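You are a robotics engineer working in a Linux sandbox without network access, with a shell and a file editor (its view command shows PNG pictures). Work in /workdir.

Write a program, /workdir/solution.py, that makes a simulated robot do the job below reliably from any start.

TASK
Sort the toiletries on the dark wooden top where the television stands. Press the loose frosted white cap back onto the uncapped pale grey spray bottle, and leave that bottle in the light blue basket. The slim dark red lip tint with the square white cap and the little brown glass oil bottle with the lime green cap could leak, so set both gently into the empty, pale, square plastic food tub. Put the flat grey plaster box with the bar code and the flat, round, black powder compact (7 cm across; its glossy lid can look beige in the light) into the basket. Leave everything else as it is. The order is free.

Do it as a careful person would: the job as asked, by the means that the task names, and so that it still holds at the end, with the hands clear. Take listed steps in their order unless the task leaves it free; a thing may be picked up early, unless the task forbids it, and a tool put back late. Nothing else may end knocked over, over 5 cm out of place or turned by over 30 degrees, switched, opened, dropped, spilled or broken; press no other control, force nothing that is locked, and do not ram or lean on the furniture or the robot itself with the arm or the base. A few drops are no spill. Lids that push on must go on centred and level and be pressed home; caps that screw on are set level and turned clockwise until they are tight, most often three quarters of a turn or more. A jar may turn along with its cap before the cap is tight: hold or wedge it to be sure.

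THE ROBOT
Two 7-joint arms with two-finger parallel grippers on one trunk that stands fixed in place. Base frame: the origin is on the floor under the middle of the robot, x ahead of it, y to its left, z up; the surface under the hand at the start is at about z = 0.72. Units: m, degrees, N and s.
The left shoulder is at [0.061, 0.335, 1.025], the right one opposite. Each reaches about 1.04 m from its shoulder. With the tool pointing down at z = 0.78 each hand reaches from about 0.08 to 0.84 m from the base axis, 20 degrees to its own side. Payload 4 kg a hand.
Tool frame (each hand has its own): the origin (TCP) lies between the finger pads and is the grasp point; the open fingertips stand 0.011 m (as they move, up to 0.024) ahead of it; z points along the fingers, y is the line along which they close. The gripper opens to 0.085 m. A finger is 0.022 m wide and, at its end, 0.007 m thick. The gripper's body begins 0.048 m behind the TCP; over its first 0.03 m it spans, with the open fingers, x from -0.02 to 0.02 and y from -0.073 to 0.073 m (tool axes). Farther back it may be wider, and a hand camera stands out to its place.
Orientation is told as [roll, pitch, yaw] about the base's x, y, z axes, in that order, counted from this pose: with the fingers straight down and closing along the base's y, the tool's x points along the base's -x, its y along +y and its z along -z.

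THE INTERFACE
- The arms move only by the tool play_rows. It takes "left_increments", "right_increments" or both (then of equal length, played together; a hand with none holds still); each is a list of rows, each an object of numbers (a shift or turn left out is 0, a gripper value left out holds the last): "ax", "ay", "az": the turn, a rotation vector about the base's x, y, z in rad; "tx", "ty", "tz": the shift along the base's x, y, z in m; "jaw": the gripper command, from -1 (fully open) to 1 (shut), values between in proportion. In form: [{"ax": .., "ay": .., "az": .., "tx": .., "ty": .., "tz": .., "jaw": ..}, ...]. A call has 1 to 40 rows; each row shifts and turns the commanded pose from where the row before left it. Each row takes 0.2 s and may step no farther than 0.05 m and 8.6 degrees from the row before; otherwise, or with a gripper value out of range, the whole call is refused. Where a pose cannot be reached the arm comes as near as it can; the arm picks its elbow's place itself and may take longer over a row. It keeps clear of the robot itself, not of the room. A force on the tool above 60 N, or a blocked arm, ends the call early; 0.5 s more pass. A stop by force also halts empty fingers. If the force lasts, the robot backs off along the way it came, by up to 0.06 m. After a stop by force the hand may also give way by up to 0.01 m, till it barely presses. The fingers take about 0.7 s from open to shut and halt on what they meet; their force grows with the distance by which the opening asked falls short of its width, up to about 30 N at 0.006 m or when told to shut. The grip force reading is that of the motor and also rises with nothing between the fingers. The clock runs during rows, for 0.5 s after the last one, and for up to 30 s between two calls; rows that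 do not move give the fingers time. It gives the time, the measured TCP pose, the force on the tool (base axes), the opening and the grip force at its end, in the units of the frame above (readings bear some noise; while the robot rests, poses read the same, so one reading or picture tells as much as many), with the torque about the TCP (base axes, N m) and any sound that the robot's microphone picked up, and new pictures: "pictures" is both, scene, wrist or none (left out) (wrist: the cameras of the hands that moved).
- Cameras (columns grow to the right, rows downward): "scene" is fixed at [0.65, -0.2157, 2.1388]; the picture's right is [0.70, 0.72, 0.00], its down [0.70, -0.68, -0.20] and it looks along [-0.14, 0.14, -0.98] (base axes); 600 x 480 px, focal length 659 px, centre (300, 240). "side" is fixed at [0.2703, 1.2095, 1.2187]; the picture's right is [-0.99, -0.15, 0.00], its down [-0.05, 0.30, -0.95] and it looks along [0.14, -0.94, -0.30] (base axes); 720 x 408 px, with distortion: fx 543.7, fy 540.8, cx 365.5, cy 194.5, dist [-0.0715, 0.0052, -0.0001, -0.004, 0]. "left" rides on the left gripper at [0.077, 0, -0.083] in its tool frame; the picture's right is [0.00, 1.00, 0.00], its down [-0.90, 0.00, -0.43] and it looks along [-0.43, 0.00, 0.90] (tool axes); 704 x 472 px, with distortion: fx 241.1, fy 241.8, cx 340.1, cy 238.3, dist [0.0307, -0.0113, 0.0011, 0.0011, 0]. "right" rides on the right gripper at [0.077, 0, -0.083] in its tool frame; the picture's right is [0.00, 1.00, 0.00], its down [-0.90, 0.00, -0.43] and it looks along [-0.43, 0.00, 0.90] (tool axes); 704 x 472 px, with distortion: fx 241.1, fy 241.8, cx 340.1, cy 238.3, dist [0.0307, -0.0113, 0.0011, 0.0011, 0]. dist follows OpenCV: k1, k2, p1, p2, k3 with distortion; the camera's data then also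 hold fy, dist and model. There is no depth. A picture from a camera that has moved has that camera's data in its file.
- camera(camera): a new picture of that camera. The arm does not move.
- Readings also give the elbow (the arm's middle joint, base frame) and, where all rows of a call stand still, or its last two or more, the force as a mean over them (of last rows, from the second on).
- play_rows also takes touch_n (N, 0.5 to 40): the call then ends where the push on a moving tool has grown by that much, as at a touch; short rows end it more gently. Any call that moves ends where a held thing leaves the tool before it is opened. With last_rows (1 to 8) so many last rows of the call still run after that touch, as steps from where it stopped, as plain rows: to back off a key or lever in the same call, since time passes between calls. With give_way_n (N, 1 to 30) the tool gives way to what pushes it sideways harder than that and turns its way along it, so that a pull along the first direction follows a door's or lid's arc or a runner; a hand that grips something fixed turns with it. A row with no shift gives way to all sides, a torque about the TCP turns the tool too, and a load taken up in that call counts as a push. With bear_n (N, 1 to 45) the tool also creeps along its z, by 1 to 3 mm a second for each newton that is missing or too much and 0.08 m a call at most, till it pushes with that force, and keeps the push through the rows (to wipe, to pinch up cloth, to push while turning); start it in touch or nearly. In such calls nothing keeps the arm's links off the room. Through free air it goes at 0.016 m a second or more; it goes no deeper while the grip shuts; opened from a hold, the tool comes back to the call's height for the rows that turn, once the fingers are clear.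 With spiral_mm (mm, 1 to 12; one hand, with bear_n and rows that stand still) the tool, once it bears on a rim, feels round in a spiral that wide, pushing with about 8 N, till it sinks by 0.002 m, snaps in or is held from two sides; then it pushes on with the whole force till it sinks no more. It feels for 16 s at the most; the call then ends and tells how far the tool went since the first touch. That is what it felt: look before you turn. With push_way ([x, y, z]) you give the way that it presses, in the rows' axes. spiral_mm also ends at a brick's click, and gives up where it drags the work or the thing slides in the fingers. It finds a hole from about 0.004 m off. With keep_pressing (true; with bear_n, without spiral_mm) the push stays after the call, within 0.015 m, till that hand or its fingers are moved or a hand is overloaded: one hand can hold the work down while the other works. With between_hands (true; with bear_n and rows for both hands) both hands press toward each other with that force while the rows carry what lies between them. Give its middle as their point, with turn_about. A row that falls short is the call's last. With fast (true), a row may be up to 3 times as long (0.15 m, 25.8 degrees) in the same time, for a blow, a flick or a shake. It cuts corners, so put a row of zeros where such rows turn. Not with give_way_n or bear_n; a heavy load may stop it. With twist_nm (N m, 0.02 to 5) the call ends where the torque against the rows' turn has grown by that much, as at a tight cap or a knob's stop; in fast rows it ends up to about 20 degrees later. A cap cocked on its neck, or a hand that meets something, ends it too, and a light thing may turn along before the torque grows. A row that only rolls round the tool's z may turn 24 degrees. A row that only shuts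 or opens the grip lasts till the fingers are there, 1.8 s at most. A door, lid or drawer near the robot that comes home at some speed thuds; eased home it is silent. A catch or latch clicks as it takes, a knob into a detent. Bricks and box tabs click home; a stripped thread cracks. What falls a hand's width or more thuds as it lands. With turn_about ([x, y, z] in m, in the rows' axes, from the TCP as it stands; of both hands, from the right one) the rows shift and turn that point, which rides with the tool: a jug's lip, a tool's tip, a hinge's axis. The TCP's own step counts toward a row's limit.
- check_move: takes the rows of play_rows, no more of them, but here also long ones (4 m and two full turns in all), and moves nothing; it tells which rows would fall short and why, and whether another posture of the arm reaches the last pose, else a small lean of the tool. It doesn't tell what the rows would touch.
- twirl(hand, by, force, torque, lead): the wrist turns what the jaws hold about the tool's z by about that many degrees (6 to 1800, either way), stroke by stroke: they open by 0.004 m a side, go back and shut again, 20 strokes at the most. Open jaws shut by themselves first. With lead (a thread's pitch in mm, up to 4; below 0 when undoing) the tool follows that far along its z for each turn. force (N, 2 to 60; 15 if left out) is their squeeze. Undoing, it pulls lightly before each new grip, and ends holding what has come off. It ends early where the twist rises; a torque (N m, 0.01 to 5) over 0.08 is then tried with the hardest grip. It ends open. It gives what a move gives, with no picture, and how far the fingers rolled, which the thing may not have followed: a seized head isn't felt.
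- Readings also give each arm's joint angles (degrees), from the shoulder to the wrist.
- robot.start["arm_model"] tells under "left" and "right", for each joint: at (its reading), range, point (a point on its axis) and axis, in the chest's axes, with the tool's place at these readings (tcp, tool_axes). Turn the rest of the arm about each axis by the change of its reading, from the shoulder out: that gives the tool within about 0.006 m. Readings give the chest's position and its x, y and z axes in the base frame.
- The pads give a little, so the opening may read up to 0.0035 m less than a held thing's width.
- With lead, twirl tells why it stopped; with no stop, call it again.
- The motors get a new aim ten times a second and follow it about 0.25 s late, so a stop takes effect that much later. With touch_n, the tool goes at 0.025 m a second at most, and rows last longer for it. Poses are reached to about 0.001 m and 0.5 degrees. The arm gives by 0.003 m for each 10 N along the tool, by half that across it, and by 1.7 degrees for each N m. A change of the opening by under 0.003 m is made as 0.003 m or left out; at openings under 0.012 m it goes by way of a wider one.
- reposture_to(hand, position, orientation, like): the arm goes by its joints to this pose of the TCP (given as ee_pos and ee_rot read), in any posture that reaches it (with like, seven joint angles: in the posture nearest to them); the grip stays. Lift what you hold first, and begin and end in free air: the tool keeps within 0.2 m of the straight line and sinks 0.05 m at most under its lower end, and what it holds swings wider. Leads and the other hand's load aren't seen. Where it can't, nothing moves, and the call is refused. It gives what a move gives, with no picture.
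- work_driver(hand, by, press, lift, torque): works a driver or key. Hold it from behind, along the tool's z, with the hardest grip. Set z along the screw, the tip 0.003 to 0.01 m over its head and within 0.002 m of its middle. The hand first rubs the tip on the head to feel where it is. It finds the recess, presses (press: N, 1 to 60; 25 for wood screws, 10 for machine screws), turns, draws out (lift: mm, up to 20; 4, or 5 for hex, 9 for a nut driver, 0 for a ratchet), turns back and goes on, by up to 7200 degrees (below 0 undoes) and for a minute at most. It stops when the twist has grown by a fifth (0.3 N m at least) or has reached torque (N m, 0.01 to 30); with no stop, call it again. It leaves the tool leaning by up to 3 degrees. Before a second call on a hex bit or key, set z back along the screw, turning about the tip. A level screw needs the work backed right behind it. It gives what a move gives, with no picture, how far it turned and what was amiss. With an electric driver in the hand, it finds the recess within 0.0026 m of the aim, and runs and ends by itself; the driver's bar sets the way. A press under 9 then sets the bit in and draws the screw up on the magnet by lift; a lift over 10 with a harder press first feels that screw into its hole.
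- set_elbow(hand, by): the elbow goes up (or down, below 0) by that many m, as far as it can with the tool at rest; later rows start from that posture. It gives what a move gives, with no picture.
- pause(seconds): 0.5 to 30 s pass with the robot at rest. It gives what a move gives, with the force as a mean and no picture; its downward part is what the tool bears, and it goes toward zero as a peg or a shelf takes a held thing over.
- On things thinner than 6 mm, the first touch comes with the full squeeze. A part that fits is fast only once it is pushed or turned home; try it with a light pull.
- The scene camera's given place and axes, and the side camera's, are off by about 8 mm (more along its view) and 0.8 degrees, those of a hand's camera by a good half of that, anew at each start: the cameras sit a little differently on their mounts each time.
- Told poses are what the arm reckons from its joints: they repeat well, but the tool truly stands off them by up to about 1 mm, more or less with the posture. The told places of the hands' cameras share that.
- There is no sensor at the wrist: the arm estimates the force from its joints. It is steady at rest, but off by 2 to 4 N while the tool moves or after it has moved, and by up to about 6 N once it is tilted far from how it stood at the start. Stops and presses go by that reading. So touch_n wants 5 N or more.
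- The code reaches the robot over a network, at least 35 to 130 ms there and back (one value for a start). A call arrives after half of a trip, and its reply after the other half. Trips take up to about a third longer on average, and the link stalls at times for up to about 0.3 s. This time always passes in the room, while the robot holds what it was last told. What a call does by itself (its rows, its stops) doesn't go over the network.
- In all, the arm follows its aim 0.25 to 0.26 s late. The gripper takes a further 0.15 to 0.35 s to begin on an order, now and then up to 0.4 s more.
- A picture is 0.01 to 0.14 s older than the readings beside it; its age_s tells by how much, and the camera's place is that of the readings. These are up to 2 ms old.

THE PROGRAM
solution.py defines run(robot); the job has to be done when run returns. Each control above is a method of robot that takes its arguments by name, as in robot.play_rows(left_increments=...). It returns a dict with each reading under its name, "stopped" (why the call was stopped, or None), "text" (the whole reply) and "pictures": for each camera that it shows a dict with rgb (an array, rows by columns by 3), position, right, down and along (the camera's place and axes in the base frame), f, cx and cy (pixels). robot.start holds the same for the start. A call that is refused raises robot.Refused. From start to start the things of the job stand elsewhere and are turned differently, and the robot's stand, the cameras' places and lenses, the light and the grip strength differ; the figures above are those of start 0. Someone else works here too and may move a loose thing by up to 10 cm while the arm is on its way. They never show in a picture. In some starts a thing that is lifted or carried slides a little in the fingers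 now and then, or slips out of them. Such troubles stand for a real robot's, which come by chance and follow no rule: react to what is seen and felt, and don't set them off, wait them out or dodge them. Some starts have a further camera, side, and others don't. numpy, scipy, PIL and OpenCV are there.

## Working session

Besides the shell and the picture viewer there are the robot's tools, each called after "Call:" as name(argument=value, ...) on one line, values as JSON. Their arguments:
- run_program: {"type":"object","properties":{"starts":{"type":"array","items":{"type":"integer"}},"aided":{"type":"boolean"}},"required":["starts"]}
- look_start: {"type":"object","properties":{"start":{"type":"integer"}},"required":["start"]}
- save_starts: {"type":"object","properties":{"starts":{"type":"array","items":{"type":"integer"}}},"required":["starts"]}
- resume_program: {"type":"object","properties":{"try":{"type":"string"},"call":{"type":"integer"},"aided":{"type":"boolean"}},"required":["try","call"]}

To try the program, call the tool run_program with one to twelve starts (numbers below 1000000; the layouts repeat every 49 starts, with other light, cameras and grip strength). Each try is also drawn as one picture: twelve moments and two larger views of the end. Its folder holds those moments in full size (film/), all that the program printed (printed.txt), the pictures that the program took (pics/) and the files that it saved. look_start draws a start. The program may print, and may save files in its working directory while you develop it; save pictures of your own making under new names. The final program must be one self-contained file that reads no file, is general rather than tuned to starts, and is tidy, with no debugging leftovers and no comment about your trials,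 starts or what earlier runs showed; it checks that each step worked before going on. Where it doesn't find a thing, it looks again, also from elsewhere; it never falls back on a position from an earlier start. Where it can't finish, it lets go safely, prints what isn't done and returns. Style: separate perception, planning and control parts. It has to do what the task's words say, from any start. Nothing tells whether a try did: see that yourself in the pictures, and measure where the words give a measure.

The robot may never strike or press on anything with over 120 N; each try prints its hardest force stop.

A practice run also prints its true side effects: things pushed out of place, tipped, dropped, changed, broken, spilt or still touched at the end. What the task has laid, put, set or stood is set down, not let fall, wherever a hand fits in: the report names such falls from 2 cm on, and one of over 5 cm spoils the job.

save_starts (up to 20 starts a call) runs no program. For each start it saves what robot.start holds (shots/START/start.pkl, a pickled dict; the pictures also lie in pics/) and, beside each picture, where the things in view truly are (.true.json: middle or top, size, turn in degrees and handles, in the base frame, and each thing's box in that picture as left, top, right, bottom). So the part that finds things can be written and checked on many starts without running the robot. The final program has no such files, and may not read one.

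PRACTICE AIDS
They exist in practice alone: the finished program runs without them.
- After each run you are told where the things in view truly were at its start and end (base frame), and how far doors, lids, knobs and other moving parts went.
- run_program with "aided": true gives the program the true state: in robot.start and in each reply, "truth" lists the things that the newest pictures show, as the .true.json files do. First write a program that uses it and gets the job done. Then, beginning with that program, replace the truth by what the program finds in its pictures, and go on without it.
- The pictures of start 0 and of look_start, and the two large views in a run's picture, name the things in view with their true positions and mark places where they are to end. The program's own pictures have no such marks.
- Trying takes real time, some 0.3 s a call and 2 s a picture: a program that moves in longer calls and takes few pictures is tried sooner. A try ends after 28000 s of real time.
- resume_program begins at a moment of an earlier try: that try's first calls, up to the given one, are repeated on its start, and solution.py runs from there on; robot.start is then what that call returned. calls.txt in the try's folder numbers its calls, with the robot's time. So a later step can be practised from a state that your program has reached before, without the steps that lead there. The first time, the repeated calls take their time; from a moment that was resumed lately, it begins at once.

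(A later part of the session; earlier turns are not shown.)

Call:
run_program(starts=[52,65,68,75,86,93,61,57], aided=true)

```text
start 52: the program ran to its end; ended at 455 s after 473 calls; force stops 0; side effects: oil vial/cap on the floor; oil vial broken; oil vial/cap was pushed out of place; oil vial/cap was dropped, not set down; picture: runs/021_start52/film.png
truly, at the start (base frame, m): face mist bottle middle [0.588, -0.021, 0.779], turned -15.0 degrees; food box middle [0.891, 0.25, 0.745], turned -56.0 degrees; hair oil bottle middle [0.87, 0.148, 0.755], turned -135.0 degrees; powder compact middle [0.744, 0.198, 0.725], turned 147.0 degrees; plastic basket middle [0.632, 0.051, 0.774], turned -148.0 degrees; plaster box middle [0.397, -0.13, 0.729], turned -85.0 degrees; face mist bottle button middle [0.588, -0.021, 0.848], slid to -0.0 (shut 0.0, open 0.005); television middle [0.68, -0.206, 0.925], turned -135.0 degrees; pill box lid middle [0.442, -0.125, 0.732], turned to -0.0 degrees (shut 0.0, open 105.0); body scrub tube middle [0.571, 0.023, 0.782], turned 144.0 degrees; face mist bottle cap middle [0.552, -0.113, 0.738], turned -135.0 degrees; pill box middle [0.442, -0.125, 0.724], turned -157.0 degrees; paper slip middle [0.488, -0.086, 0.72], its own corners [[0.498, -0.037, 0.72], [0.44, -0.103, 0.72], [0.478, -0.136, 0.72], [0.536, -0.069, 0.72]], 100% lying open; floss box lid middle [0.531, -0.2, 0.733], turned to -0.0 degrees (shut 0.0, open 105.0); eraser middle [0.498, -0.193, 0.724], turned -130.0 degrees; day cream tube middle [0.568, 0.065, 0.78], turned 116.0 degrees
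truly, at the end (base frame, m): face mist bottle middle [0.588, -0.021, 0.779], turned -15.0 degrees; lip tint middle [0.872, 0.253, 0.757], turned 170.0 degrees; food box middle [0.891, 0.25, 0.745], turned -56.0 degrees; hair oil bottle middle [4.472, -5.126, -59.97], turned -89.0 degrees; powder compact middle [0.686, 0.038, 0.8], turned 176.0 degrees; plastic basket middle [0.632, 0.051, 0.774], turned -148.0 degrees; plaster box middle [0.695, 0.033, 0.821], turned 38.0 degrees; pill box lid middle [0.442, -0.125, 0.732], turned to -0.0 degrees (shut 0.0, open 105.0); face mist bottle button middle [0.588, -0.021, 0.848], slid to -0.0 (shut 0.0, open 0.005); face mist bottle cap middle [0.588, -0.021, 0.843], turned -57.0 degrees; battery pack middle [0.436, -0.212, 0.728], turned -131.0 degrees; paper slip middle [0.488, -0.086, 0.72], its own corners [[0.498, -0.037, 0.72], [0.44, -0.103, 0.72], [0.478, -0.136, 0.72], [0.536, -0.069, 0.72]], 100% lying open; eraser middle [0.498, -0.193, 0.724], turned -130.0 degrees; body scrub tube middle [0.571, 0.023, 0.782], turned 144.0 degrees; hair pin middle [0.46, -0.255, 0.723], turned -139.0 degrees; television middle [0.68, -0.206, 0.925], turned -135.0 degrees
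truly, parts that move: face mist bottle button slides from 0 (shut) to 5 (open) mm: -0 at the start, -0 to -0 on the way, -0 at the end; pill box lid turns from 0 (shut) to 105 (open) degrees: -0 at the start, -0 to -0 on the way, -0 at the end; floss box lid turns from 0 (shut) to 105 (open) degrees: -0 at the start, -0 to -0 on the way, -0 at the end; powder compact lid turns from 0 (shut) to 110 (open) degrees: -0 at the start, -0 to 0.1 on the way, -0 at the end; television power button slides from 0 (shut) to 2 (open) mm: -0 at the start, -0 to -0 on the way, -0 at the end; earbud case lid turns from 0 (shut) to 105 (open) degrees: -0 at the start, -0 to -0 on the way, -0 at the end
Not done: oil bottle into the tub (the oil bottle was not found)
t=455 hooks FT ['154.2 !! Trouble the oil bottle slipped out of the fingers', '205.4 !! Trouble the oil bottle was not found', '389.0 !! Trouble the oil bottle was not found', '440.6 !! Trouble the oil bottle was not found']

start 65: the program ran to its end; ended at 256 s after 263 calls; force stops 0; side effects: none; picture: runs/021_start65/film.png
truly, at the start (base frame, m): face mist bottle middle [0.482, -0.056, 0.779], turned -15.0 degrees; lip tint middle [0.569, 0.098, 0.757], turned -110.0 degrees; food box middle [0.863, 0.361, 0.745], turned -176.0 degrees; hair oil bottle middle [0.764, 0.113, 0.755], turned -135.0 degrees; powder compact middle [0.693, 0.247, 0.725], turned 171.0 degrees; plastic basket middle [0.526, 0.016, 0.774], turned -148.0 degrees; plaster box middle [0.291, -0.165, 0.729], turned -85.0 degrees; face mist bottle button middle [0.482, -0.056, 0.848], slid to -0.0 (shut 0.0, open 0.005); television middle [0.574, -0.241, 0.925], turned -135.0 degrees; body scrub tube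 middle [0.465, -0.012, 0.782], turned 144.0 degrees; lip tint cap middle [0.569, 0.098, 0.803], turned -110.0 degrees; day cream tube middle [0.462, 0.029, 0.78], turned 116.0 degrees; baby shoe middle [0.539, -0.001, 0.774]; face wash tube middle [0.489, 0.048, 0.782], turned 95.0 degrees; face mist bottle cap middle [0.445, -0.148, 0.738], turned -135.0 degrees; baby shoe middle [0.586, 0.033, 0.774]
truly, at the end (base frame, m): face mist bottle middle [0.482, -0.056, 0.779], turned -15.0 degrees; lip tint middle [0.85, 0.347, 0.757], turned 179.0 degrees; food box middle [0.863, 0.361, 0.745], turned -176.0 degrees; hair oil bottle middle [0.875, 0.376, 0.758], turned -58.0 degrees; powder compact middle [0.578, 0.001, 0.8], turned 89.0 degrees; plastic basket middle [0.526, 0.016, 0.774], turned -148.0 degrees; plaster box middle [0.577, -0.013, 0.82], turned 32.0 degrees; face mist bottle button middle [0.482, -0.056, 0.848], slid to -0.0 (shut 0.0, open 0.005); face mist bottle cap middle [0.482, -0.056, 0.843], turned -95.0 degrees; body scrub tube middle [0.465, -0.012, 0.782], turned 144.0 degrees; day cream tube middle [0.462, 0.029, 0.78], turned 116.0 degrees; pill box lid middle [0.336, -0.16, 0.732], turned to -0.0 degrees (shut 0.0, open 105.0); pill box middle [0.336, -0.161, 0.724], turned -157.0 degrees; paper slip middle [0.382, -0.122, 0.72], its own corners [[0.392, -0.072, 0.72], [0.334, -0.138, 0.72], [0.372, -0.171, 0.72], [0.43, -0.105, 0.72]], 100% lying open; face wash tube middle [0.49, 0.048, 0.782], turned 95.0 degrees; television middle [0.574, -0.241, 0.925], turned -135.0 degrees
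truly, parts that move: face mist bottle button slides from 0 (shut) to 5 (open) mm: -0 at the start, -0 to -0 on the way, -0 at the end; pill box lid turns from 0 (shut) to 105 (open) degrees: -0 at the start, -0 to -0 on the way, -0 at the end; powder compact lid turns from 0 (shut) to 110 (open) degrees: -0 at the start, -0 to -0 on the way, -0 at the end; television power button slides from 0 (shut) to 2 (open) mm: -0 at the start, -0 to -0 on the way, -0 at the end; floss box lid turns from 0 (shut) to 105 (open) degrees: -0 at the start, -0 to -0 on the way, -0 at the end
The bottle is capped and all four things are in their containers.
t=256 hooks T []

start 68: the program ran to its end; ended at 277 s after 281 calls; force stops 0; side effects: none; picture: runs/021_start68/film.png
truly, at the start (base frame, m): face mist bottle middle [0.517, -0.092, 0.779], turned -15.0 degrees; lip tint middle [0.604, 0.062, 0.757], turned -110.0 degrees; food box middle [0.943, 0.303, 0.745], turned 174.0 degrees; hair oil bottle middle [0.799, 0.078, 0.755], turned -135.0 degrees; powder compact middle [0.776, 0.209, 0.725], turned -121.0 degrees; plastic basket middle [0.561, -0.019, 0.774], turned -148.0 degrees; plaster box middle [0.326, -0.201, 0.729], turned -85.0 degrees; face mist bottle button middle [0.517, -0.092, 0.848], slid to -0.0 (shut 0.0, open 0.005); television middle [0.609, -0.277, 0.925], turned -135.0 degrees; body scrub tube middle [0.5, -0.048, 0.782], turned 144.0 degrees; lip tint cap middle [0.604, 0.062, 0.803], turned -110.0 degrees; day cream tube middle [0.497, -0.006, 0.78], turned 116.0 degrees; face wash tube middle [0.525, 0.012, 0.782], turned 95.0 degrees; face mist bottle cap middle [0.481, -0.184, 0.738], turned -135.0 degrees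; baby shoe middle [0.574, -0.036, 0.774]; pill box lid middle [0.371, -0.196, 0.732], turned to -0.0 degrees (shut 0.0, open 105.0)
truly, at the end (base frame, m): face mist bottle middle [0.518, -0.091, 0.779], turned -15.0 degrees; lip tint middle [0.954, 0.287, 0.757], turned 160.0 degrees; food box middle [0.943, 0.303, 0.745], turned 174.0 degrees; hair oil bottle middle [0.931, 0.318, 0.758], turned -75.0 degrees; powder compact middle [0.606, -0.039, 0.8], turned 171.0 degrees; plastic basket middle [0.561, -0.019, 0.774], turned -148.0 degrees; plaster box middle [0.613, -0.047, 0.82], turned 33.0 degrees; face mist bottle button middle [0.518, -0.091, 0.848], slid to -0.0 (shut 0.0, open 0.005); face mist bottle cap middle [0.518, -0.091, 0.843], turned -125.0 degrees; body scrub tube middle [0.5, -0.048, 0.782], turned 144.0 degrees; day cream tube middle [0.497, -0.006, 0.78], turned 116.0 degrees; pill box lid middle [0.371, -0.196, 0.732], turned to -0.0 degrees (shut 0.0, open 105.0); pill box middle [0.372, -0.196, 0.724], turned -157.0 degrees; paper slip middle [0.417, -0.157, 0.72], its own corners [[0.427, -0.107, 0.72], [0.369, -0.174, 0.72], [0.407, -0.207, 0.72], [0.465, -0.14, 0.72]], 100% lying open; television middle [0.609, -0.277, 0.925], turned -135.0 degrees; face wash tube middle [0.525, 0.012, 0.782], turned 95.0 degrees
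truly, parts that move: face mist bottle button slides from 0 (shut) to 5 (open) mm: -0 at the start, -0 to -0 on the way, -0 at the end; pill box lid turns from 0 (shut) to 105 (open) degrees: -0 at the start, -0 to -0 on the way, -0 at the end; powder compact lid turns from 0 (shut) to 110 (open) degrees: -0 at the start, -0 to -0 on the way, -0 at the end; television power button slides from 0 (shut) to 2 (open) mm: -0 at the start, -0 to -0 on the way, -0 at the end; floss box lid turns from 0 (shut) to 105 (open) degrees: -0 at the start, -0 to -0 on the way, -0 at the end; earbud case lid turns from 0 (shut) to 105 (open) degrees: -0 at the start, -0 to -0 on the way, -0 at the end
The bottle is capped and all four things are in their containers.
t=277 hooks T []

start 75: the program ran to its end; ended at 243 s after 258 calls; force stops 0; side effects: none; picture: runs/021_start75/film.png
truly, at the start (base frame, m): face mist bottle middle [0.517, -0.021, 0.779], turned -15.0 degrees; lip tint middle [0.604, 0.133, 0.757], turned -110.0 degrees; food box middle [0.889, 0.418, 0.745], turned 144.0 degrees; hair oil bottle middle [0.799, 0.149, 0.755], turned -135.0 degrees; powder compact middle [0.807, 0.284, 0.725], turned -142.0 degrees; plastic basket middle [0.561, 0.051, 0.774], turned -148.0 degrees; plaster box middle [0.326, -0.13, 0.729], turned -85.0 degrees; television middle [0.609, -0.206, 0.925], turned -135.0 degrees; face mist bottle button middle [0.517, -0.021, 0.848], slid to -0.0 (shut 0.0, open 0.005); lip tint cap middle [0.604, 0.133, 0.803], turned -110.0 degrees; face wash tube middle [0.525, 0.083, 0.782], turned 95.0 degrees; day cream tube middle [0.497, 0.065, 0.78], turned 116.0 degrees; face mist bottle cap middle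 [0.481, -0.113, 0.738], turned -135.0 degrees; body scrub tube middle [0.5, 0.023, 0.782], turned 144.0 degrees; floss box lid middle [0.461, -0.2, 0.733], turned to -0.0 degrees (shut 0.0, open 105.0); pill box lid middle [0.371, -0.125, 0.732], turned to -0.0 degrees (shut 0.0, open 105.0)
truly, at the end (base frame, m): face mist bottle middle [0.518, -0.021, 0.779], turned -15.0 degrees; lip tint middle [0.908, 0.421, 0.757], turned -170.0 degrees; food box middle [0.889, 0.418, 0.745], turned 144.0 degrees; hair oil bottle middle [0.87, 0.416, 0.758], turned -65.0 degrees; powder compact middle [0.617, 0.039, 0.8], turned 169.0 degrees; plastic basket middle [0.561, 0.051, 0.774], turned -148.0 degrees; plaster box middle [0.621, 0.03, 0.82], turned 35.0 degrees; face mist bottle button middle [0.518, -0.021, 0.848], slid to -0.0 (shut 0.0, open 0.005); face mist bottle cap middle [0.518, -0.021, 0.843], turned -135.0 degrees; pill box lid middle [0.371, -0.125, 0.732], turned to -0.0 degrees (shut 0.0, open 105.0); pill box middle [0.372, -0.125, 0.724], turned -157.0 degrees; body scrub tube middle [0.5, 0.023, 0.782], turned 144.0 degrees; paper slip middle [0.417, -0.086, 0.72], its own corners [[0.427, -0.037, 0.72], [0.369, -0.103, 0.72], [0.407, -0.136, 0.72], [0.465, -0.069, 0.72]], 100% lying open; day cream tube middle [0.497, 0.065, 0.78], turned 116.0 degrees; battery pack middle [0.365, -0.212, 0.728], turned -131.0 degrees; television middle [0.609, -0.206, 0.925], turned -135.0 degrees
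truly, parts that move: face mist bottle button slides from 0 (shut) to 5 (open) mm: -0 at the start, -0 to -0 on the way, -0 at the end; floss box lid turns from 0 (shut) to 105 (open) degrees: -0 at the start, -0 to -0 on the way, -0 at the end; pill box lid turns from 0 (shut) to 105 (open) degrees: -0 at the start, -0 to -0 on the way, -0 at the end; television power button slides from 0 (shut) to 2 (open) mm: -0 at the start, -0 to -0 on the way, -0 at the end; powder compact lid turns from 0 (shut) to 110 (open) degrees: -0 at the start, -0 to -0 on the way, -0 at the end; earbud case lid turns from 0 (shut) to 105 (open) degrees: -0 at the start, -0 to -0 on the way, -0 at the end
The bottle is capped and all four things are in their containers.
t=243 hooks T []

start 86: the program ran to its end; ended at 268 s after 259 calls; force stops 0; side effects: none; picture: runs/021_start86/film.png
truly, at the start (base frame, m): face mist bottle middle [0.588, -0.021, 0.779], turned -15.0 degrees; lip tint middle [0.675, 0.133, 0.757], turned -110.0 degrees; food box middle [0.87, 0.34, 0.745], turned 127.0 degrees; hair oil bottle middle [0.87, 0.149, 0.755], turned -135.0 degrees; powder compact middle [0.793, 0.166, 0.725], turned 147.0 degrees; plastic basket middle [0.632, 0.052, 0.774], turned -148.0 degrees; plaster box middle [0.397, -0.13, 0.729], turned -85.0 degrees; television middle [0.68, -0.206, 0.925], turned -135.0 degrees; face mist bottle button middle [0.588, -0.021, 0.848], slid to -0.0 (shut 0.0, open 0.005); pill box lid middle [0.442, -0.125, 0.732], turned to -0.0 degrees (shut 0.0, open 105.0); day cream tube middle [0.568, 0.065, 0.78], turned 116.0 degrees; face wash tube middle [0.596, 0.083, 0.782], turned 95.0 degrees; face mist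 bottle cap middle [0.552, -0.113, 0.738], turned -135.0 degrees; pill box middle [0.442, -0.125, 0.724], turned -157.0 degrees; body scrub tube middle [0.571, 0.023, 0.782], turned 144.0 degrees; floss box lid middle [0.531, -0.2, 0.733], turned to -0.0 degrees (shut 0.0, open 105.0)
truly, at the end (base frame, m): face mist bottle middle [0.588, -0.021, 0.779], turned -15.0 degrees; lip tint middle [0.851, 0.342, 0.757], turned 180.0 degrees; food box middle [0.87, 0.34, 0.745], turned 127.0 degrees; hair oil bottle middle [0.889, 0.337, 0.758], turned -55.0 degrees; powder compact middle [0.679, 0.033, 0.8], turned 92.0 degrees; plastic basket middle [0.632, 0.051, 0.774], turned -148.0 degrees; plaster box middle [0.692, 0.032, 0.821], turned 38.0 degrees; pill box lid middle [0.442, -0.125, 0.732], turned to -0.0 degrees (shut 0.0, open 105.0); face mist bottle button middle [0.588, -0.021, 0.848], slid to -0.0 (shut 0.0, open 0.005); face mist bottle cap middle [0.588, -0.021, 0.843], turned -75.0 degrees; pill box middle [0.442, -0.125, 0.724], turned -157.0 degrees; battery pack middle [0.436, -0.212, 0.728], turned -131.0 degrees; paper slip middle [0.488, -0.086, 0.72], its own corners [[0.498, -0.037, 0.72], [0.44, -0.103, 0.72], [0.478, -0.136, 0.72], [0.536, -0.069, 0.72]], 100% lying open; eraser middle [0.498, -0.193, 0.724], turned -130.0 degrees; body scrub tube middle [0.571, 0.023, 0.782], turned 144.0 degrees; hair pin middle [0.46, -0.255, 0.723], turned -139.0 degrees
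truly, parts that move: face mist bottle button slides from 0 (shut) to 5 (open) mm: -0 at the start, -0 to -0 on the way, -0 at the end; pill box lid turns from 0 (shut) to 105 (open) degrees: -0 at the start, -0 to -0 on the way, -0 at the end; floss box lid turns from 0 (shut) to 105 (open) degrees: -0 at the start, -0 to -0 on the way, -0 at the end; earbud case lid turns from 0 (shut) to 105 (open) degrees: -0 at the start, -0 to -0 on the way, -0 at the end; powder compact lid turns from 0 (shut) to 110 (open) degrees: -0 at the start, -0 to -0 on the way, -0 at the end; television power button slides from 0 (shut) to 2 (open) mm: -0 at the start, -0 to -0 on the way, -0 at the end
The bottle is capped and all four things are in their containers.
t=268 hooks T []

start 93: the program ran to its end; ended at 476 s after 504 calls; force stops 0; side effects: none; picture: runs/021_start93/film.png
truly, at the start (base frame, m): face mist bottle middle [0.553, -0.056, 0.779], turned -15.0 degrees; lip tint middle [0.639, 0.098, 0.757], turned -110.0 degrees; food box middle [0.951, 0.352, 0.745], turned 152.0 degrees; hair oil bottle middle [0.834, 0.113, 0.755], turned -135.0 degrees; powder compact middle [0.742, 0.18, 0.725], turned -135.0 degrees; plastic basket middle [0.596, 0.016, 0.774], turned -148.0 degrees; plaster box middle [0.361, -0.165, 0.729], turned -85.0 degrees; face mist bottle button middle [0.553, -0.056, 0.848], slid to -0.0 (shut 0.0, open 0.005); television middle [0.645, -0.241, 0.925], turned -135.0 degrees; body scrub tube middle [0.536, -0.012, 0.782], turned 144.0 degrees; pill box lid middle [0.407, -0.16, 0.732], turned to -0.0 degrees (shut 0.0, open 105.0); day cream tube middle [0.533, 0.029, 0.78], turned 116.0 degrees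; pill box middle [0.407, -0.16, 0.724], turned -157.0 degrees; paper slip middle [0.453, -0.122, 0.72], its own corners [[0.463, -0.072, 0.72], [0.405, -0.138, 0.72], [0.443, -0.171, 0.72], [0.5, -0.105, 0.72]], 100% lying open; face mist bottle cap middle [0.516, -0.148, 0.738], turned -135.0 degrees; lip tint cap middle [0.639, 0.098, 0.803], turned -110.0 degrees
truly, at the end (base frame, m): face mist bottle middle [0.553, -0.056, 0.779], turned -15.0 degrees; lip tint middle [0.957, 0.333, 0.757], turned -170.0 degrees; food box middle [0.951, 0.352, 0.745], turned 152.0 degrees; hair oil bottle middle [0.948, 0.369, 0.758], turned -95.0 degrees; powder compact middle [0.661, 0.009, 0.797], turned -161.0 degrees; plastic basket middle [0.596, 0.016, 0.774], turned -148.0 degrees; plaster box middle [0.641, -0.017, 0.809], turned 31.0 degrees; earbud case lid middle [0.384, -0.389, 0.738], turned to -0.0 degrees (shut 0.0, open 105.0); earbud case middle [0.384, -0.39, 0.727], turned -131.0 degrees; coat button middle [0.374, -0.333, 0.722], turned -135.0 degrees; balm jar lid middle [0.432, -0.358, 0.744], turned -135.0 degrees; finger ring middle [0.4, -0.319, 0.723], turned -135.0 degrees; balm jar middle [0.432, -0.358, 0.733], turned -135.0 degrees; battery pack middle [0.401, -0.248, 0.728], turned -131.0 degrees; hair pin middle [0.425, -0.291, 0.723], turned -139.0 degrees; clear pin tray middle [0.432, -0.294, 0.726], turned -133.0 degrees
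truly, parts that move: face mist bottle button slides from 0 (shut) to 5 (open) mm: -0 at the start, -0 to -0 on the way, -0 at the end; pill box lid turns from 0 (shut) to 105 (open) degrees: -0 at the start, -0 to -0 on the way, -0 at the end; powder compact lid turns from 0 (shut) to 110 (open) degrees: -0 at the start, -0 to -0 on the way, -0 at the end; television power button slides from 0 (shut) to 2 (open) mm: -0 at the start, -0 to -0 on the way, -0 at the end; floss box lid turns from 0 (shut) to 105 (open) degrees: -0 at the start, -0 to -0 on the way, -0 at the end; earbud case lid turns from 0 (shut) to 105 (open) degrees: -0 at the start, -0 to -0 on the way, -0 at the end
Not done: powder compact into the basket (the powder compact was not found)
t=476 hooks T ['219.9 !! Trouble the powder compact slipped out of the fingers', '317.0 !! Trouble the powder compact is not where it should be', '419.4 !! Trouble the powder compact was not found', '476.4 !! Trouble the powder compact was not found']

start 61: the program ran to its end; ended at 251 s after 256 calls; force stops 0; side effects: none; picture: runs/021_start61/film.png
truly, at the start (base frame, m): face mist bottle middle [0.481, 0.351, 0.779], turned 30.0 degrees; lip tint middle [0.433, 0.521, 0.757], turned -65.0 degrees; food box middle [0.515, 0.922, 0.745], turned -64.0 degrees; hair oil bottle middle [0.56, 0.67, 0.755], turned -90.0 degrees; powder compact middle [0.448, 0.676, 0.725], turned -113.0 degrees; plastic basket middle [0.461, 0.433, 0.774], turned -103.0 degrees; plaster box middle [0.423, 0.138, 0.729], turned -40.0 degrees; lip tint cap middle [0.433, 0.521, 0.803], turned -65.0 degrees; lid middle [0.56, 0.67, 0.787], turned -90.0 degrees; baby shoe middle [0.491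, 0.488, 0.774]; cotton pad box middle [0.593, 0.551, 0.775], turned -90.0 degrees; face mist bottle button middle [0.481, 0.351, 0.848], slid to -0.0 (shut 0.0, open 0.005); baby shoe middle [0.482, 0.43, 0.774]; battery pack middle [0.508, 0.108, 0.728], turned -86.0 degrees; face wash tube middle [0.413, 0.43, 0.782], turned 140.0 degrees; pill box lid middle [0.451, 0.174, 0.732], turned to -0.0 degrees (shut 0.0, open 105.0)
truly, at the end (base frame, m): face mist bottle middle [0.481, 0.351, 0.779], turned 30.0 degrees; lip tint middle [0.522, 0.939, 0.757], turned -130.0 degrees; food box middle [0.515, 0.922, 0.745], turned -64.0 degrees; hair oil bottle middle [0.508, 0.905, 0.758], turned 90.0 degrees; powder compact middle [0.505, 0.444, 0.8], turned -165.0 degrees; plastic basket middle [0.461, 0.433, 0.774], turned -103.0 degrees; plaster box middle [0.516, 0.443, 0.819], turned -103.0 degrees; face wash tube middle [0.413, 0.43, 0.782], turned 140.0 degrees; face mist bottle button middle [0.481, 0.351, 0.848], slid to -0.0 (shut 0.0, open 0.005); face mist bottle cap middle [0.481, 0.351, 0.843], turned -91.0 degrees; powder compact lid middle [0.509, 0.444, 0.809], turned to -0.0 degrees (shut 0.0, open 110.0); day cream tube middle [0.406, 0.397, 0.78], turned 161.0 degrees; baby shoe middle [0.491, 0.488, 0.774]; baby shoe middle [0.481, 0.431, 0.774]; body scrub tube middle [0.438, 0.37, 0.782], turned -171.0 degrees; face wash tube cap middle [0.413, 0.43, 0.732], turned 140.0 degrees
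truly, parts that move: face mist bottle button slides from 0 (shut) to 5 (open) mm: -0 at the start, -0 to -0 on the way, -0 at the end; pill box lid turns from 0 (shut) to 105 (open) degrees: -0 at the start, -0 to -0 on the way, -0 at the end; powder compact lid turns from 0 (shut) to 110 (open) degrees: -0 at the start, -0 to 0.1 on the way, -0 at the end; floss box lid turns from 0 (shut) to 105 (open) degrees: -0 at the start, -0 to -0 on the way, -0 at the end; television power button slides from 0 (shut) to 2 (open) mm: -0 at the start, -0 to -0 on the way, -0 at the end
The bottle is capped and all four things are in their containers.
t=251 hooks T []

start 57: the program ran to its end; ended at 448 s after 470 calls; force stops 0; side effects: none; picture: runs/021_start57/film.png
truly, at the start (base frame, m): face mist bottle middle [0.553, -0.056, 0.779], turned -15.0 degrees; lip tint middle [0.639, 0.098, 0.757], turned -110.0 degrees; food box middle [0.836, 0.307, 0.745], turned 126.0 degrees; hair oil bottle middle [0.834, 0.113, 0.755], turned -135.0 degrees; powder compact middle [0.88, 0.168, 0.725], turned 133.0 degrees; plastic basket middle [0.596, 0.016, 0.774], turned -148.0 degrees; plaster box middle [0.361, -0.165, 0.729], turned -85.0 degrees; television middle [0.645, -0.241, 0.925], turned -135.0 degrees; lip tint cap middle [0.639, 0.098, 0.803], turned -110.0 degrees; face mist bottle button middle [0.553, -0.056, 0.848], slid to -0.0 (shut 0.0, open 0.005); face wash tube middle [0.56, 0.048, 0.782], turned 95.0 degrees; day cream tube middle [0.533, 0.029, 0.78], turned 116.0 degrees; body scrub tube middle [0.536, -0.012, 0.782], turned 144.0 degrees; baby shoe middle [0.657, 0.033, 0.774]; baby shoe middle [0.61, -0.001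, 0.774]; pill box lid middle [0.407, -0.16, 0.732], turned to -0.0 degrees (shut 0.0, open 105.0)
truly, at the end (base frame, m): face mist bottle middle [0.553, -0.056, 0.779], turned -15.0 degrees; food box middle [0.836, 0.307, 0.745], turned 126.0 degrees; hair oil bottle middle [0.855, 0.302, 0.758], turned -55.0 degrees; powder compact middle [0.642, -0.003, 0.8], turned 93.0 degrees; plastic basket middle [0.596, 0.016, 0.774], turned -148.0 degrees; plaster box middle [0.641, -0.017, 0.82], turned 32.0 degrees; earbud case lid middle [0.384, -0.389, 0.738], turned to -0.0 degrees (shut 0.0, open 105.0); earbud case middle [0.384, -0.39, 0.727], turned -131.0 degrees; coat button middle [0.374, -0.333, 0.722], turned -135.0 degrees; balm jar lid middle [0.432, -0.358, 0.744], turned -135.0 degrees; finger ring middle [0.4, -0.319, 0.723], turned -135.0 degrees; balm jar middle [0.432, -0.358, 0.733], turned -135.0 degrees; battery pack middle [0.401, -0.248, 0.728], turned -131.0 degrees; clear pin tray middle [0.432, -0.294, 0.726], turned -133.0 degrees; receipt middle [0.463, -0.289, 0.72], its own corners [[0.472, -0.247, 0.72], [0.423, -0.304, 0.72], [0.454, -0.331, 0.72], [0.504, -0.275, 0.72]], 100% lying open; face wash tube middle [0.56, 0.048, 0.782], turned 95.0 degrees
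truly, parts that move: face mist bottle button slides from 0 (shut) to 5 (open) mm: -0 at the start, -0 to -0 on the way, -0 at the end; pill box lid turns from 0 (shut) to 105 (open) degrees: -0 at the start, -0 to -0 on the way, -0 at the end; powder compact lid turns from 0 (shut) to 110 (open) degrees: -0 at the start, -0 to -0 on the way, -0 at the end; television power button slides from 0 (shut) to 2 (open) mm: -0 at the start, -0 to -0 on the way, -0 at the end; floss box lid turns from 0 (shut) to 105 (open) degrees: -0 at the start, -0 to -0 on the way, -0 at the end; earbud case lid turns from 0 (shut) to 105 (open) degrees: -0 at the start, -0 to -0 on the way, -0 at the end
Not done: powder compact into the basket (the powder compact was not found)
t=448 hooks T ['234.0 !! Trouble the powder compact is not where it should be', '279.4 !! Trouble the powder compact was not found', '393.6 !! Trouble the powder compact was not found', '447.6 !! Trouble the powder compact was not found']
```

```bash
cd /workdir; ls; ls runs; wc -l src/*.py dev/*.py
```

```text
build.py
dev
lib_truth.py
pics
runs
shots
sol_dev.py
solution.py
src
start0
004_start0
005_start0
006_start0
007_start0
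008_start0
009_start0
010_start0
011_start0
011_start11
011_start20
012_start0
013_start1
013_start12
013_start14
013_start35
013_start4
013_start41
014_start0
015_start1
015_start12
015_start14
015_start35
015_start4
015_start41
016_start1
016_start14
016_start4
016_start41
017_start11
017_start20
017_start21
017_start22
017_start32
017_start36
017_start42
017_start46
018_start20
019_start20
020_start11
020_start21
020_start22
020_start32
020_start36
020_start46
021_start52
021_start57
021_start61
021_start65
021_start68
021_start75
021_start86
021_start93
   256 src/a_common.py
   510 src/b_perception.py
   497 src/c_planning.py
   159 src/d_control.py
   388 src/e_job.py
    40 dev/base0.py
    63 dev/base1.py
    24 dev/bias.py
    31 dev/cal_test.py
    43 dev/calib_try.py
    13 dev/cam.py
    27 dev/collect.py
    76 dev/debug.py
    17 dev/det_test.py
     5 dev/ed.py
     6 dev/edge_test.py
    28 dev/exp_probe.py
    14 dev/mont.py
     5 dev/pic.py
    15 dev/plan_test.py
     9 dev/relief_show.py
    22 dev/shoes.py
    47 dev/stereo_try.py
     5 dev/summ.py
    53 dev/t1.py
    11 dev/tmp.py
    53 dev/util.py
  2417 total
```

```bash
cd /workdir; cat src/a_common.py src/d_control.py
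```

```text
"""Sort the toiletries on the television's top.

Parts, in this order:
  models      what the hand and the things of the job look like
  perception  pictures -> the top's edge, camera mounts, heights, poses of things
  planning    poses and paths that are within reach and keep clear of the room
  control     the two arms
  the job     the steps, each with its check
"""
from contextlib import suppress
from copy import copy
from dataclasses import dataclass, replace
from functools import lru_cache, partial
from itertools import combinations, islice, product
from typing import Callable

import cv2
import numpy as np
from scipy import ndimage
from scipy.optimize import least_squares
from scipy.spatial import cKDTree
from scipy.spatial.transform import Rotation

TOP = 0.72
HANDS = ("left", "right")
UP = np.array([0.0, 0.0, 1.0])


class Trouble(Exception):
    """A step did not go as planned; it may be tried again."""


class OutOfReach(Trouble):
    """A move cannot be made; nothing has happened."""


def other_side(side):
    return "right" if side == "left" else "left"


def unit(v):
    return v / np.maximum(np.linalg.norm(v, axis=-1, keepdims=True), 1e-12)


def way(degrees):
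    """The level unit vector with this azimuth."""
    a = np.radians(degrees)
    return np.stack([np.cos(a), np.sin(a), np.zeros_like(a)], -1)


def azimuth(v):
    return np.degrees(np.arctan2(v[..., 1], v[..., 0]))


def about_z(degrees):
    return Rotation.from_euler("z", degrees, degrees=True).as_matrix()


def signed_angle(a, b, axis):
    return np.degrees(np.arctan2(np.sum(np.cross(a, b) * axis, -1), np.sum(a * b, -1)))


def at_height(point, z):
    return np.array([point[0], point[1], z])


def level_distance(a, b):
    return float(np.linalg.norm(a[:2] - b[:2]))


def ramp(x, zero, one):
    """0 at `zero`, 1 at `one`, linear in between."""
    return np.clip((x - zero) / (one - zero), 0.0, 1.0)


@dataclass(frozen=True)
class Pose:
    """A place `p` and axes `R` (as columns); both may hold many along leading dimensions."""
    p: np.ndarray
    R: np.ndarray

    def __getitem__(self, index):
        return Pose(self.p[index], self.R[index])

    def __matmul__(self, inner):
        return Pose(self.p + (self.R @ inner.p[..., None])[..., 0], self.R @ inner.R)

    def inverse(self):
        back = np.swapaxes(self.R, -1, -2)
        return Pose(-(back @ self.p[..., None])[..., 0], back)

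    def apply(self, points):
        return self.p[..., None, :] + points @ np.swapaxes(self.R, -1, -2)

    def shifted(self, by):
        return Pose(self.p + by, self.R)

    @property
    def yaw(self):
        return azimuth(self.R[..., 0])

    @staticmethod
    def stack(poses):
        return Pose(np.array([a.p for a in poses]), np.array([a.R for a in poses]))


# ======================================================================================
# Models
# ======================================================================================

FULL_OPENING = 0.085
OPEN_PADS = (0.0102, 0.0426, 0.0096)    # x, y and z of the inner corner that the fully open pads show
FINGERS_DOWN = np.diag([-1.0, 1.0, -1.0])
CAMERA_PITCH = 25.5
CAMERA_MOUNT = Pose(np.array([0.077, 0.0, -0.083]),
                    Rotation.from_euler("zy", [90, -CAMERA_PITCH], degrees=True).as_matrix())


def fingertip(opening):
    """How far the fingertips stand ahead of the TCP."""
    return float(np.interp(opening, [0.0, 0.02, 0.039, 0.047, 0.068, 0.085],
                           [0.024, 0.024, 0.0225, 0.021, 0.0167, 0.011]))


def hand_links(opening):
    """The fingers and the palm in the tool frame: (half width in x, corners in y and z)."""
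    y, z = opening / 2, fingertip(opening)
    knuckle = (y + 0.033, z - 0.046)
    driver = (0.066 + 0.09 * opening, -0.088 + 0.1 * (FULL_OPENING - opening))
    finger = [
        (0.011, [(y, z), (y + 0.007, z), (y + 0.012, z - 0.038), (y, z - 0.038)]),
        (0.0135, [(y + 0.008, z - 0.025), knuckle, (y + 0.004, z - 0.052)]),
        (0.0135, [knuckle, (y + 0.018, z - 0.058), (driver[0] - 0.02, driver[1] - 0.008), driver]),
        (0.0195, [(y + 0.002, z - 0.044), (y + 0.016, z - 0.046), (0.022, -0.088), (0.006, -0.082)]),
    ]
    other = [(half, [(-a, b) for a, b in corners]) for half, corners in finger]
    palm = (0.02, [(-0.018, -0.05), (0.018, -0.05), (0.04, -0.08), (-0.04, -0.08)])
    return finger + other + [palm]


@lru_cache(None)
def outline(length, width, corner, gap):
    """Points about `gap` apart round a rectangle with rounded corners, and their outward normals."""
    a, b = length / 2 - corner, width / 2 - corner
    points, normals = [], []
    for k, (centre, run) in enumerate([((a, b), b), ((-a, b), a), ((-a, -b), b), ((a, -b), a)]):
        centre, n = np.array([*centre, 0.0]), round(2 * run / gap)
        for i in range(n):
            points.append(centre + corner * way(90.0 * k) - way(90.0 * k + 90) * 2 * run * (i + 0.5) / n)
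            normals.append(way(90.0 * k))
        n = round(corner * np.pi / 2 / gap)
        for i in range(n):
            normals.append(way(90.0 * (k + (i + 0.5) / n)))
            points.append(centre + corner * normals[-1])
    return np.array(points), np.array(normals)


@dataclass(frozen=True)
class Colours:
    """How the top of a thing looks, in logarithms of the pixel values."""
    red: float          # red less green
    blue: float         # blue less green
    light: float        # brightness less that of the picture's bright parts
    contrast: float     # brightness less that just outside its outline
    spread: float       # from its dark parts to its bright ones
    motley: float       # how far its hues differ from one another


@dataclass(frozen=True)
class Thing:
    """A thing as it stands; its frame lies in the middle of its foot, x along its length."""
    name: str
    top: tuple                          # length, width and corner radius of its top face
    height: float                       # of that face's outline
    looks: Callable[[Colours], float]   # 0 to 1: how well these colours fit
    rim: float = 0.0                    # for an open container, the width of its rim
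    girth: float = 0.0                  # its diameter, where that exceeds the top's
    shoulder: float = 0.0               # the height at which that girth shows as an edge from above
    grips: tuple = ()                   # how high above its foot the pads may end, best first
    play: float = 0.008                 # room on either side between it and the open pads
    squeeze: float = 0.008              # by how much the opening asked falls short of its width

    @property
    def round(self):
        return 2 * self.top[2] >= self.top[0]

    @property
    def symmetry(self):
        return 90 if self.top[0] == self.top[1] else 180

    @property
    def footprint(self):
        return (self.girth, self.girth, self.girth / 2) if self.girth else self.top

    def edges(self, gap):
        """Points on its outline as seen from above, in its own frame, and their normals."""
        insets = [0.0, self.rim] if self.rim > 0.004 else [0.0]
        rings = [self.ring(inset, gap) for inset in insets]
        if self.shoulder:
            points, normals = outline(*self.footprint, gap)
            rings.append((points + self.shoulder * UP, normals))
        return np.vstack([r[0] for r in rings]), np.vstack([r[1] for r in rings])

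    def ring(self, inset, gap):
        length, width, corner = self.top
        points, normals = outline(length - 2 * inset, width - 2 * inset, max(corner - inset, 0.0), gap)
        return points + self.height * UP, normals


def outside(thing, local):
    """How far points, given in a thing's frame, lie outside its footprint."""
    length, width, corner = thing.footprint
    x, y = np.abs(local[..., 0]) - length / 2 + corner, np.abs(local[..., 1]) - width / 2 + corner
    return np.hypot(np.maximum(x, 0), np.maximum(y, 0)) + np.minimum(np.maximum(x, y), 0) - corner


def pale_blue(c):
    return ramp(c.blue - c.red, 0.03, 0.12) * ramp(c.blue - c.red, 0.9, 0.6) * ramp(c.light, -0.9, -0.5)


def neutral(c):
    return ramp(abs(c.red) + abs(c.blue), 0.45, 0.28)


def plain_white(c):
    return neutral(c) * ramp(c.light, -0.9, -0.4) * ramp(c.spread, 0.5, 0.25) * ramp(c.contrast, 0.0, 0.2)


def lime(c):
    return ramp(c.blue, -0.25, -0.45) * ramp(c.red, -0.5, -0.3) * ramp(c.red, 0.15, 0.05)


def printed_grey(c):
    return neutral(c) * ramp(c.spread, 0.12, 0.25) * ramp(c.light, -1.3, -0.9) * ramp(c.motley, 0.3, 0.15)


def glossy_black(c):
    return ramp(abs(c.red) + abs(c.blue), 0.6, 0.35) * (1 - 0.25 * ramp(c.light, -0.6, -0.2))


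BASKET = Thing("basket", (0.2275, 0.1675, 0.056), 0.108, pale_blue, rim=0.0065)
TUB = Thing("tub", (0.092, 0.092, 0.02), 0.05, lambda c: neutral(c) * ramp(c.light, -1.0, -0.6), rim=0.003)
BOTTLE = Thing("spray bottle", (0.0205, 0.0205, 0.01025), 0.1325, plain_white, girth=0.0382, shoulder=0.102)
CAP = Thing("cap", (0.0385, 0.0385, 0.01925), 0.0345, plain_white, grips=(0.0175,), squeeze=0.0055)
TINT = Thing("lip tint", (0.0175, 0.0175, 0.001), 0.101, plain_white, grips=(0.074, 0.08, 0.086), play=0.005)
OIL = Thing("oil bottle", (0.015, 0.015, 0.0075), 0.074, lime, girth=0.021, grips=(0.03, 0.038), squeeze=0.011)
PLASTERS = Thing("plaster box", (0.06, 0.047, 0.0), 0.018, printed_grey, grips=(0.004, 0.007, 0.01),
                 play=0.006, squeeze=0.004)
COMPACT = Thing("powder compact", (0.0675, 0.0675, 0.03375), 0.017, glossy_black, grips=(0.003, 0.005, 0.007))
THINGS = (BASKET, TUB, BOTTLE, CAP, TINT, OIL, PLASTERS, COMPACT)
GOALS = {CAP: BOTTLE, OIL: TUB, TINT: TUB, COMPACT: BASKET, PLASTERS: BASKET}

FLOOR = 0.003           # thickness of the containers' floors
WALL_SLOPE = 0.16       # how far their walls draw in per metre of depth
CAP_SEAT = 0.102        # height above the bottle's foot of the cap's rim when it is on
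COLLAR = 0.112          # height of the collar's top, over which the cap only just fits


# ======================================================================================
# Control
# ======================================================================================

def jaw_command(opening):
    return float(np.clip(1 - 2 * opening / FULL_OPENING, -1, 1))


def rows_along(start, path, stride):
    """Rows for play_rows that lead from `start` through every stride-th pose of the path."""
    count = len(path.p)
    rows, last = [], start
    for i in np.round(np.linspace(0, count, int(np.ceil(count / stride)) + 1)[1:]).astype(int) - 1:
        turn = Rotation.from_matrix(path.R[i] @ last.R.T).as_rotvec()
        rows.append(dict(zip(("tx", "ty", "tz", "ax", "ay", "az"), map(float, (*(path.p[i] - last.p), *turn)))))
        last = path[i]
    return rows


class Arm:
    """One arm: its latest readings, what it holds, and its moves."""

    def __init__(self, robot, side):
        self.robot, self.side = robot, side
        self.reply = robot.start
        self.mount_error = None
        self.hold = None
        self.snapped = False

    def read(self, name):
        return self.reply[f"{self.side}_{name}"]

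    @property
    def pose(self):
        turn = Rotation.from_euler("xyz", self.read("ee_rot"), degrees=True).as_matrix()
        return Pose(np.array(self.read("ee_pos"), float), turn @ FINGERS_DOWN)

    @property
    def opening(self):
        return self.read("opening")

    @property
    def load(self):
        """The pose of the held thing."""
        return self.pose @ self.hold.pose

    @property
    def roll(self):
        return self.read("joint angles")[6] * (1 if self.side == "left" else -1)

    @property
    def bearing(self):
        """The angle of the first joint at which the shoulder faces the wrist."""
        wrist = self.pose.p - WRIST_TO_TCP * self.pose.R[:, 2]
        return float(azimuth(wrist - SHOULDERS[self.side])) * (-1 if self.side == "left" else 1)

    @property
    def wound_up(self):
        return abs(self.read("joint angles")[0] - self.bearing) > 90

    def picture(self):
        view = View(self.side, self.robot.camera(camera=self.side)["pictures"][self.side], self.pose, self.opening)
        view.remount(self.mount_error)
        return view

    def call(self, control, **arguments):
        try:
            return getattr(self.robot, control)(**arguments)
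        except self.robot.Refused as refusal:
            raise OutOfReach(f"the {self.side} arm refused a move: {refusal}") from refusal

    def play(self, rows, **options):
        """Play rows; gives why they were stopped, if so. Raises Trouble if the load is lost."""
        self.reply = self.call("play_rows", **{f"{self.side}_increments": rows}, **options)
        self.snapped |= any("heard" in line and "snap" in line for line in self.reply["text"].splitlines())
        if self.hold and not self.feels(self.hold):
            thing, self.hold = self.hold.thing, None
            raise Trouble(f"the {thing.name} slipped out of the fingers")
        return self.reply["stopped"]

    def feels(self, hold):
        return self.read("finger_force") > 4 and -0.006 < self.opening - hold.width < 0.005

    def check_reach(self, rows):
        if "fall short" in self.call("check_move", **{f"{self.side}_increments": rows})["text"]:
            raise OutOfReach(f"the {self.side} arm cannot follow the path")

    def follow(self, path, stride=4):
        """Move through free air along the path."""
        rows = rows_along(self.pose, path, stride)
        for i in range(0, len(rows), 40):
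            self.check_reach(rows[i:i + 40])
            if self.play(rows[i:i + 40]):
                raise Trouble(f"the {self.side} arm was stopped: {self.reply['stopped']}")

    def go(self, end, stride=2):
        self.follow(straight(self.side, self.pose, end, self.roll), stride)

    def settle(self, target, tolerance=0.0005):
        """Go to a pose close by, correcting until the readings agree with it."""
        for _ in range(5):
            if np.linalg.norm(target.p - self.pose.p) < tolerance:
                return
            self.play(rows_along(self.pose, straight(self.side, self.pose, target, self.roll), 1))

    def lower_to(self, z, step=0.002):
        """Go straight down to this height; tells whether something was touched on the way."""
        while self.pose.p[2] > z + 0.0015:
            drop = min(self.pose.p[2] - z, 40 * step)
            count = int(np.ceil(drop / step - 1e-6))
            rows, before = [{"tz": -drop / count}] * count, self.pose.p[2]
            self.check_reach(rows)
            if self.play(rows, touch_n=5):
                return True
            if drop < 40 * step or before - self.pose.p[2] < drop / 2:
                break
        return False

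    def feel_along(self, path):
        """Follow a path of small steps till its end or a touch."""
        rows = rows_along(self.pose, path, 1)
        self.check_reach(rows)
        self.play(rows, touch_n=5)

    def raise_elbow(self):
        """Bring the elbow back up if it has sagged."""
        sag = posture(self.side, self.pose)[4][2] - self.read("elbow")[2]
        if sag > 0.035:
            self.reply = self.call("set_elbow", hand=self.side, by=float(sag))

    def unwind(self):
        """Swing the shoulder round to the hand's side; the hand has to be in free air."""
        self.reply = self.call("reposture_to", hand=self.side, position=self.read("ee_pos"),
                               orientation=self.read("ee_rot"), like=[self.bearing, 10, 0, 90, 0, 80, 0])

    def open_to(self, opening):
        self.hold = None
        if abs(opening - self.opening) > 0.002:
            self.play([{"jaw": jaw_command(opening)}])

    def grip(self, hold):
        self.play([{"jaw": jaw_command(hold.tight)}])
        if not self.feels(hold):
            self.open_to(hold.wide)
            raise Trouble(f"the fingers did not close on the {hold.thing.name}")
        self.hold = hold

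    def press_until_snap(self, most):
        """Push straight down, a little harder each time, till something snaps or at `most` newtons."""
        start, resting = self.pose.p, self.read("ft_force")[2]
        for _ in range(24):
            if self.snapped or self.read("ft_force")[2] - resting > most:
                break
            drift = 0.7 * (start - self.pose.p)
            if self.play([{"tx": float(drift[0]), "ty": float(drift[1]), "tz": -0.002}]):
                break
        return self.snapped
```

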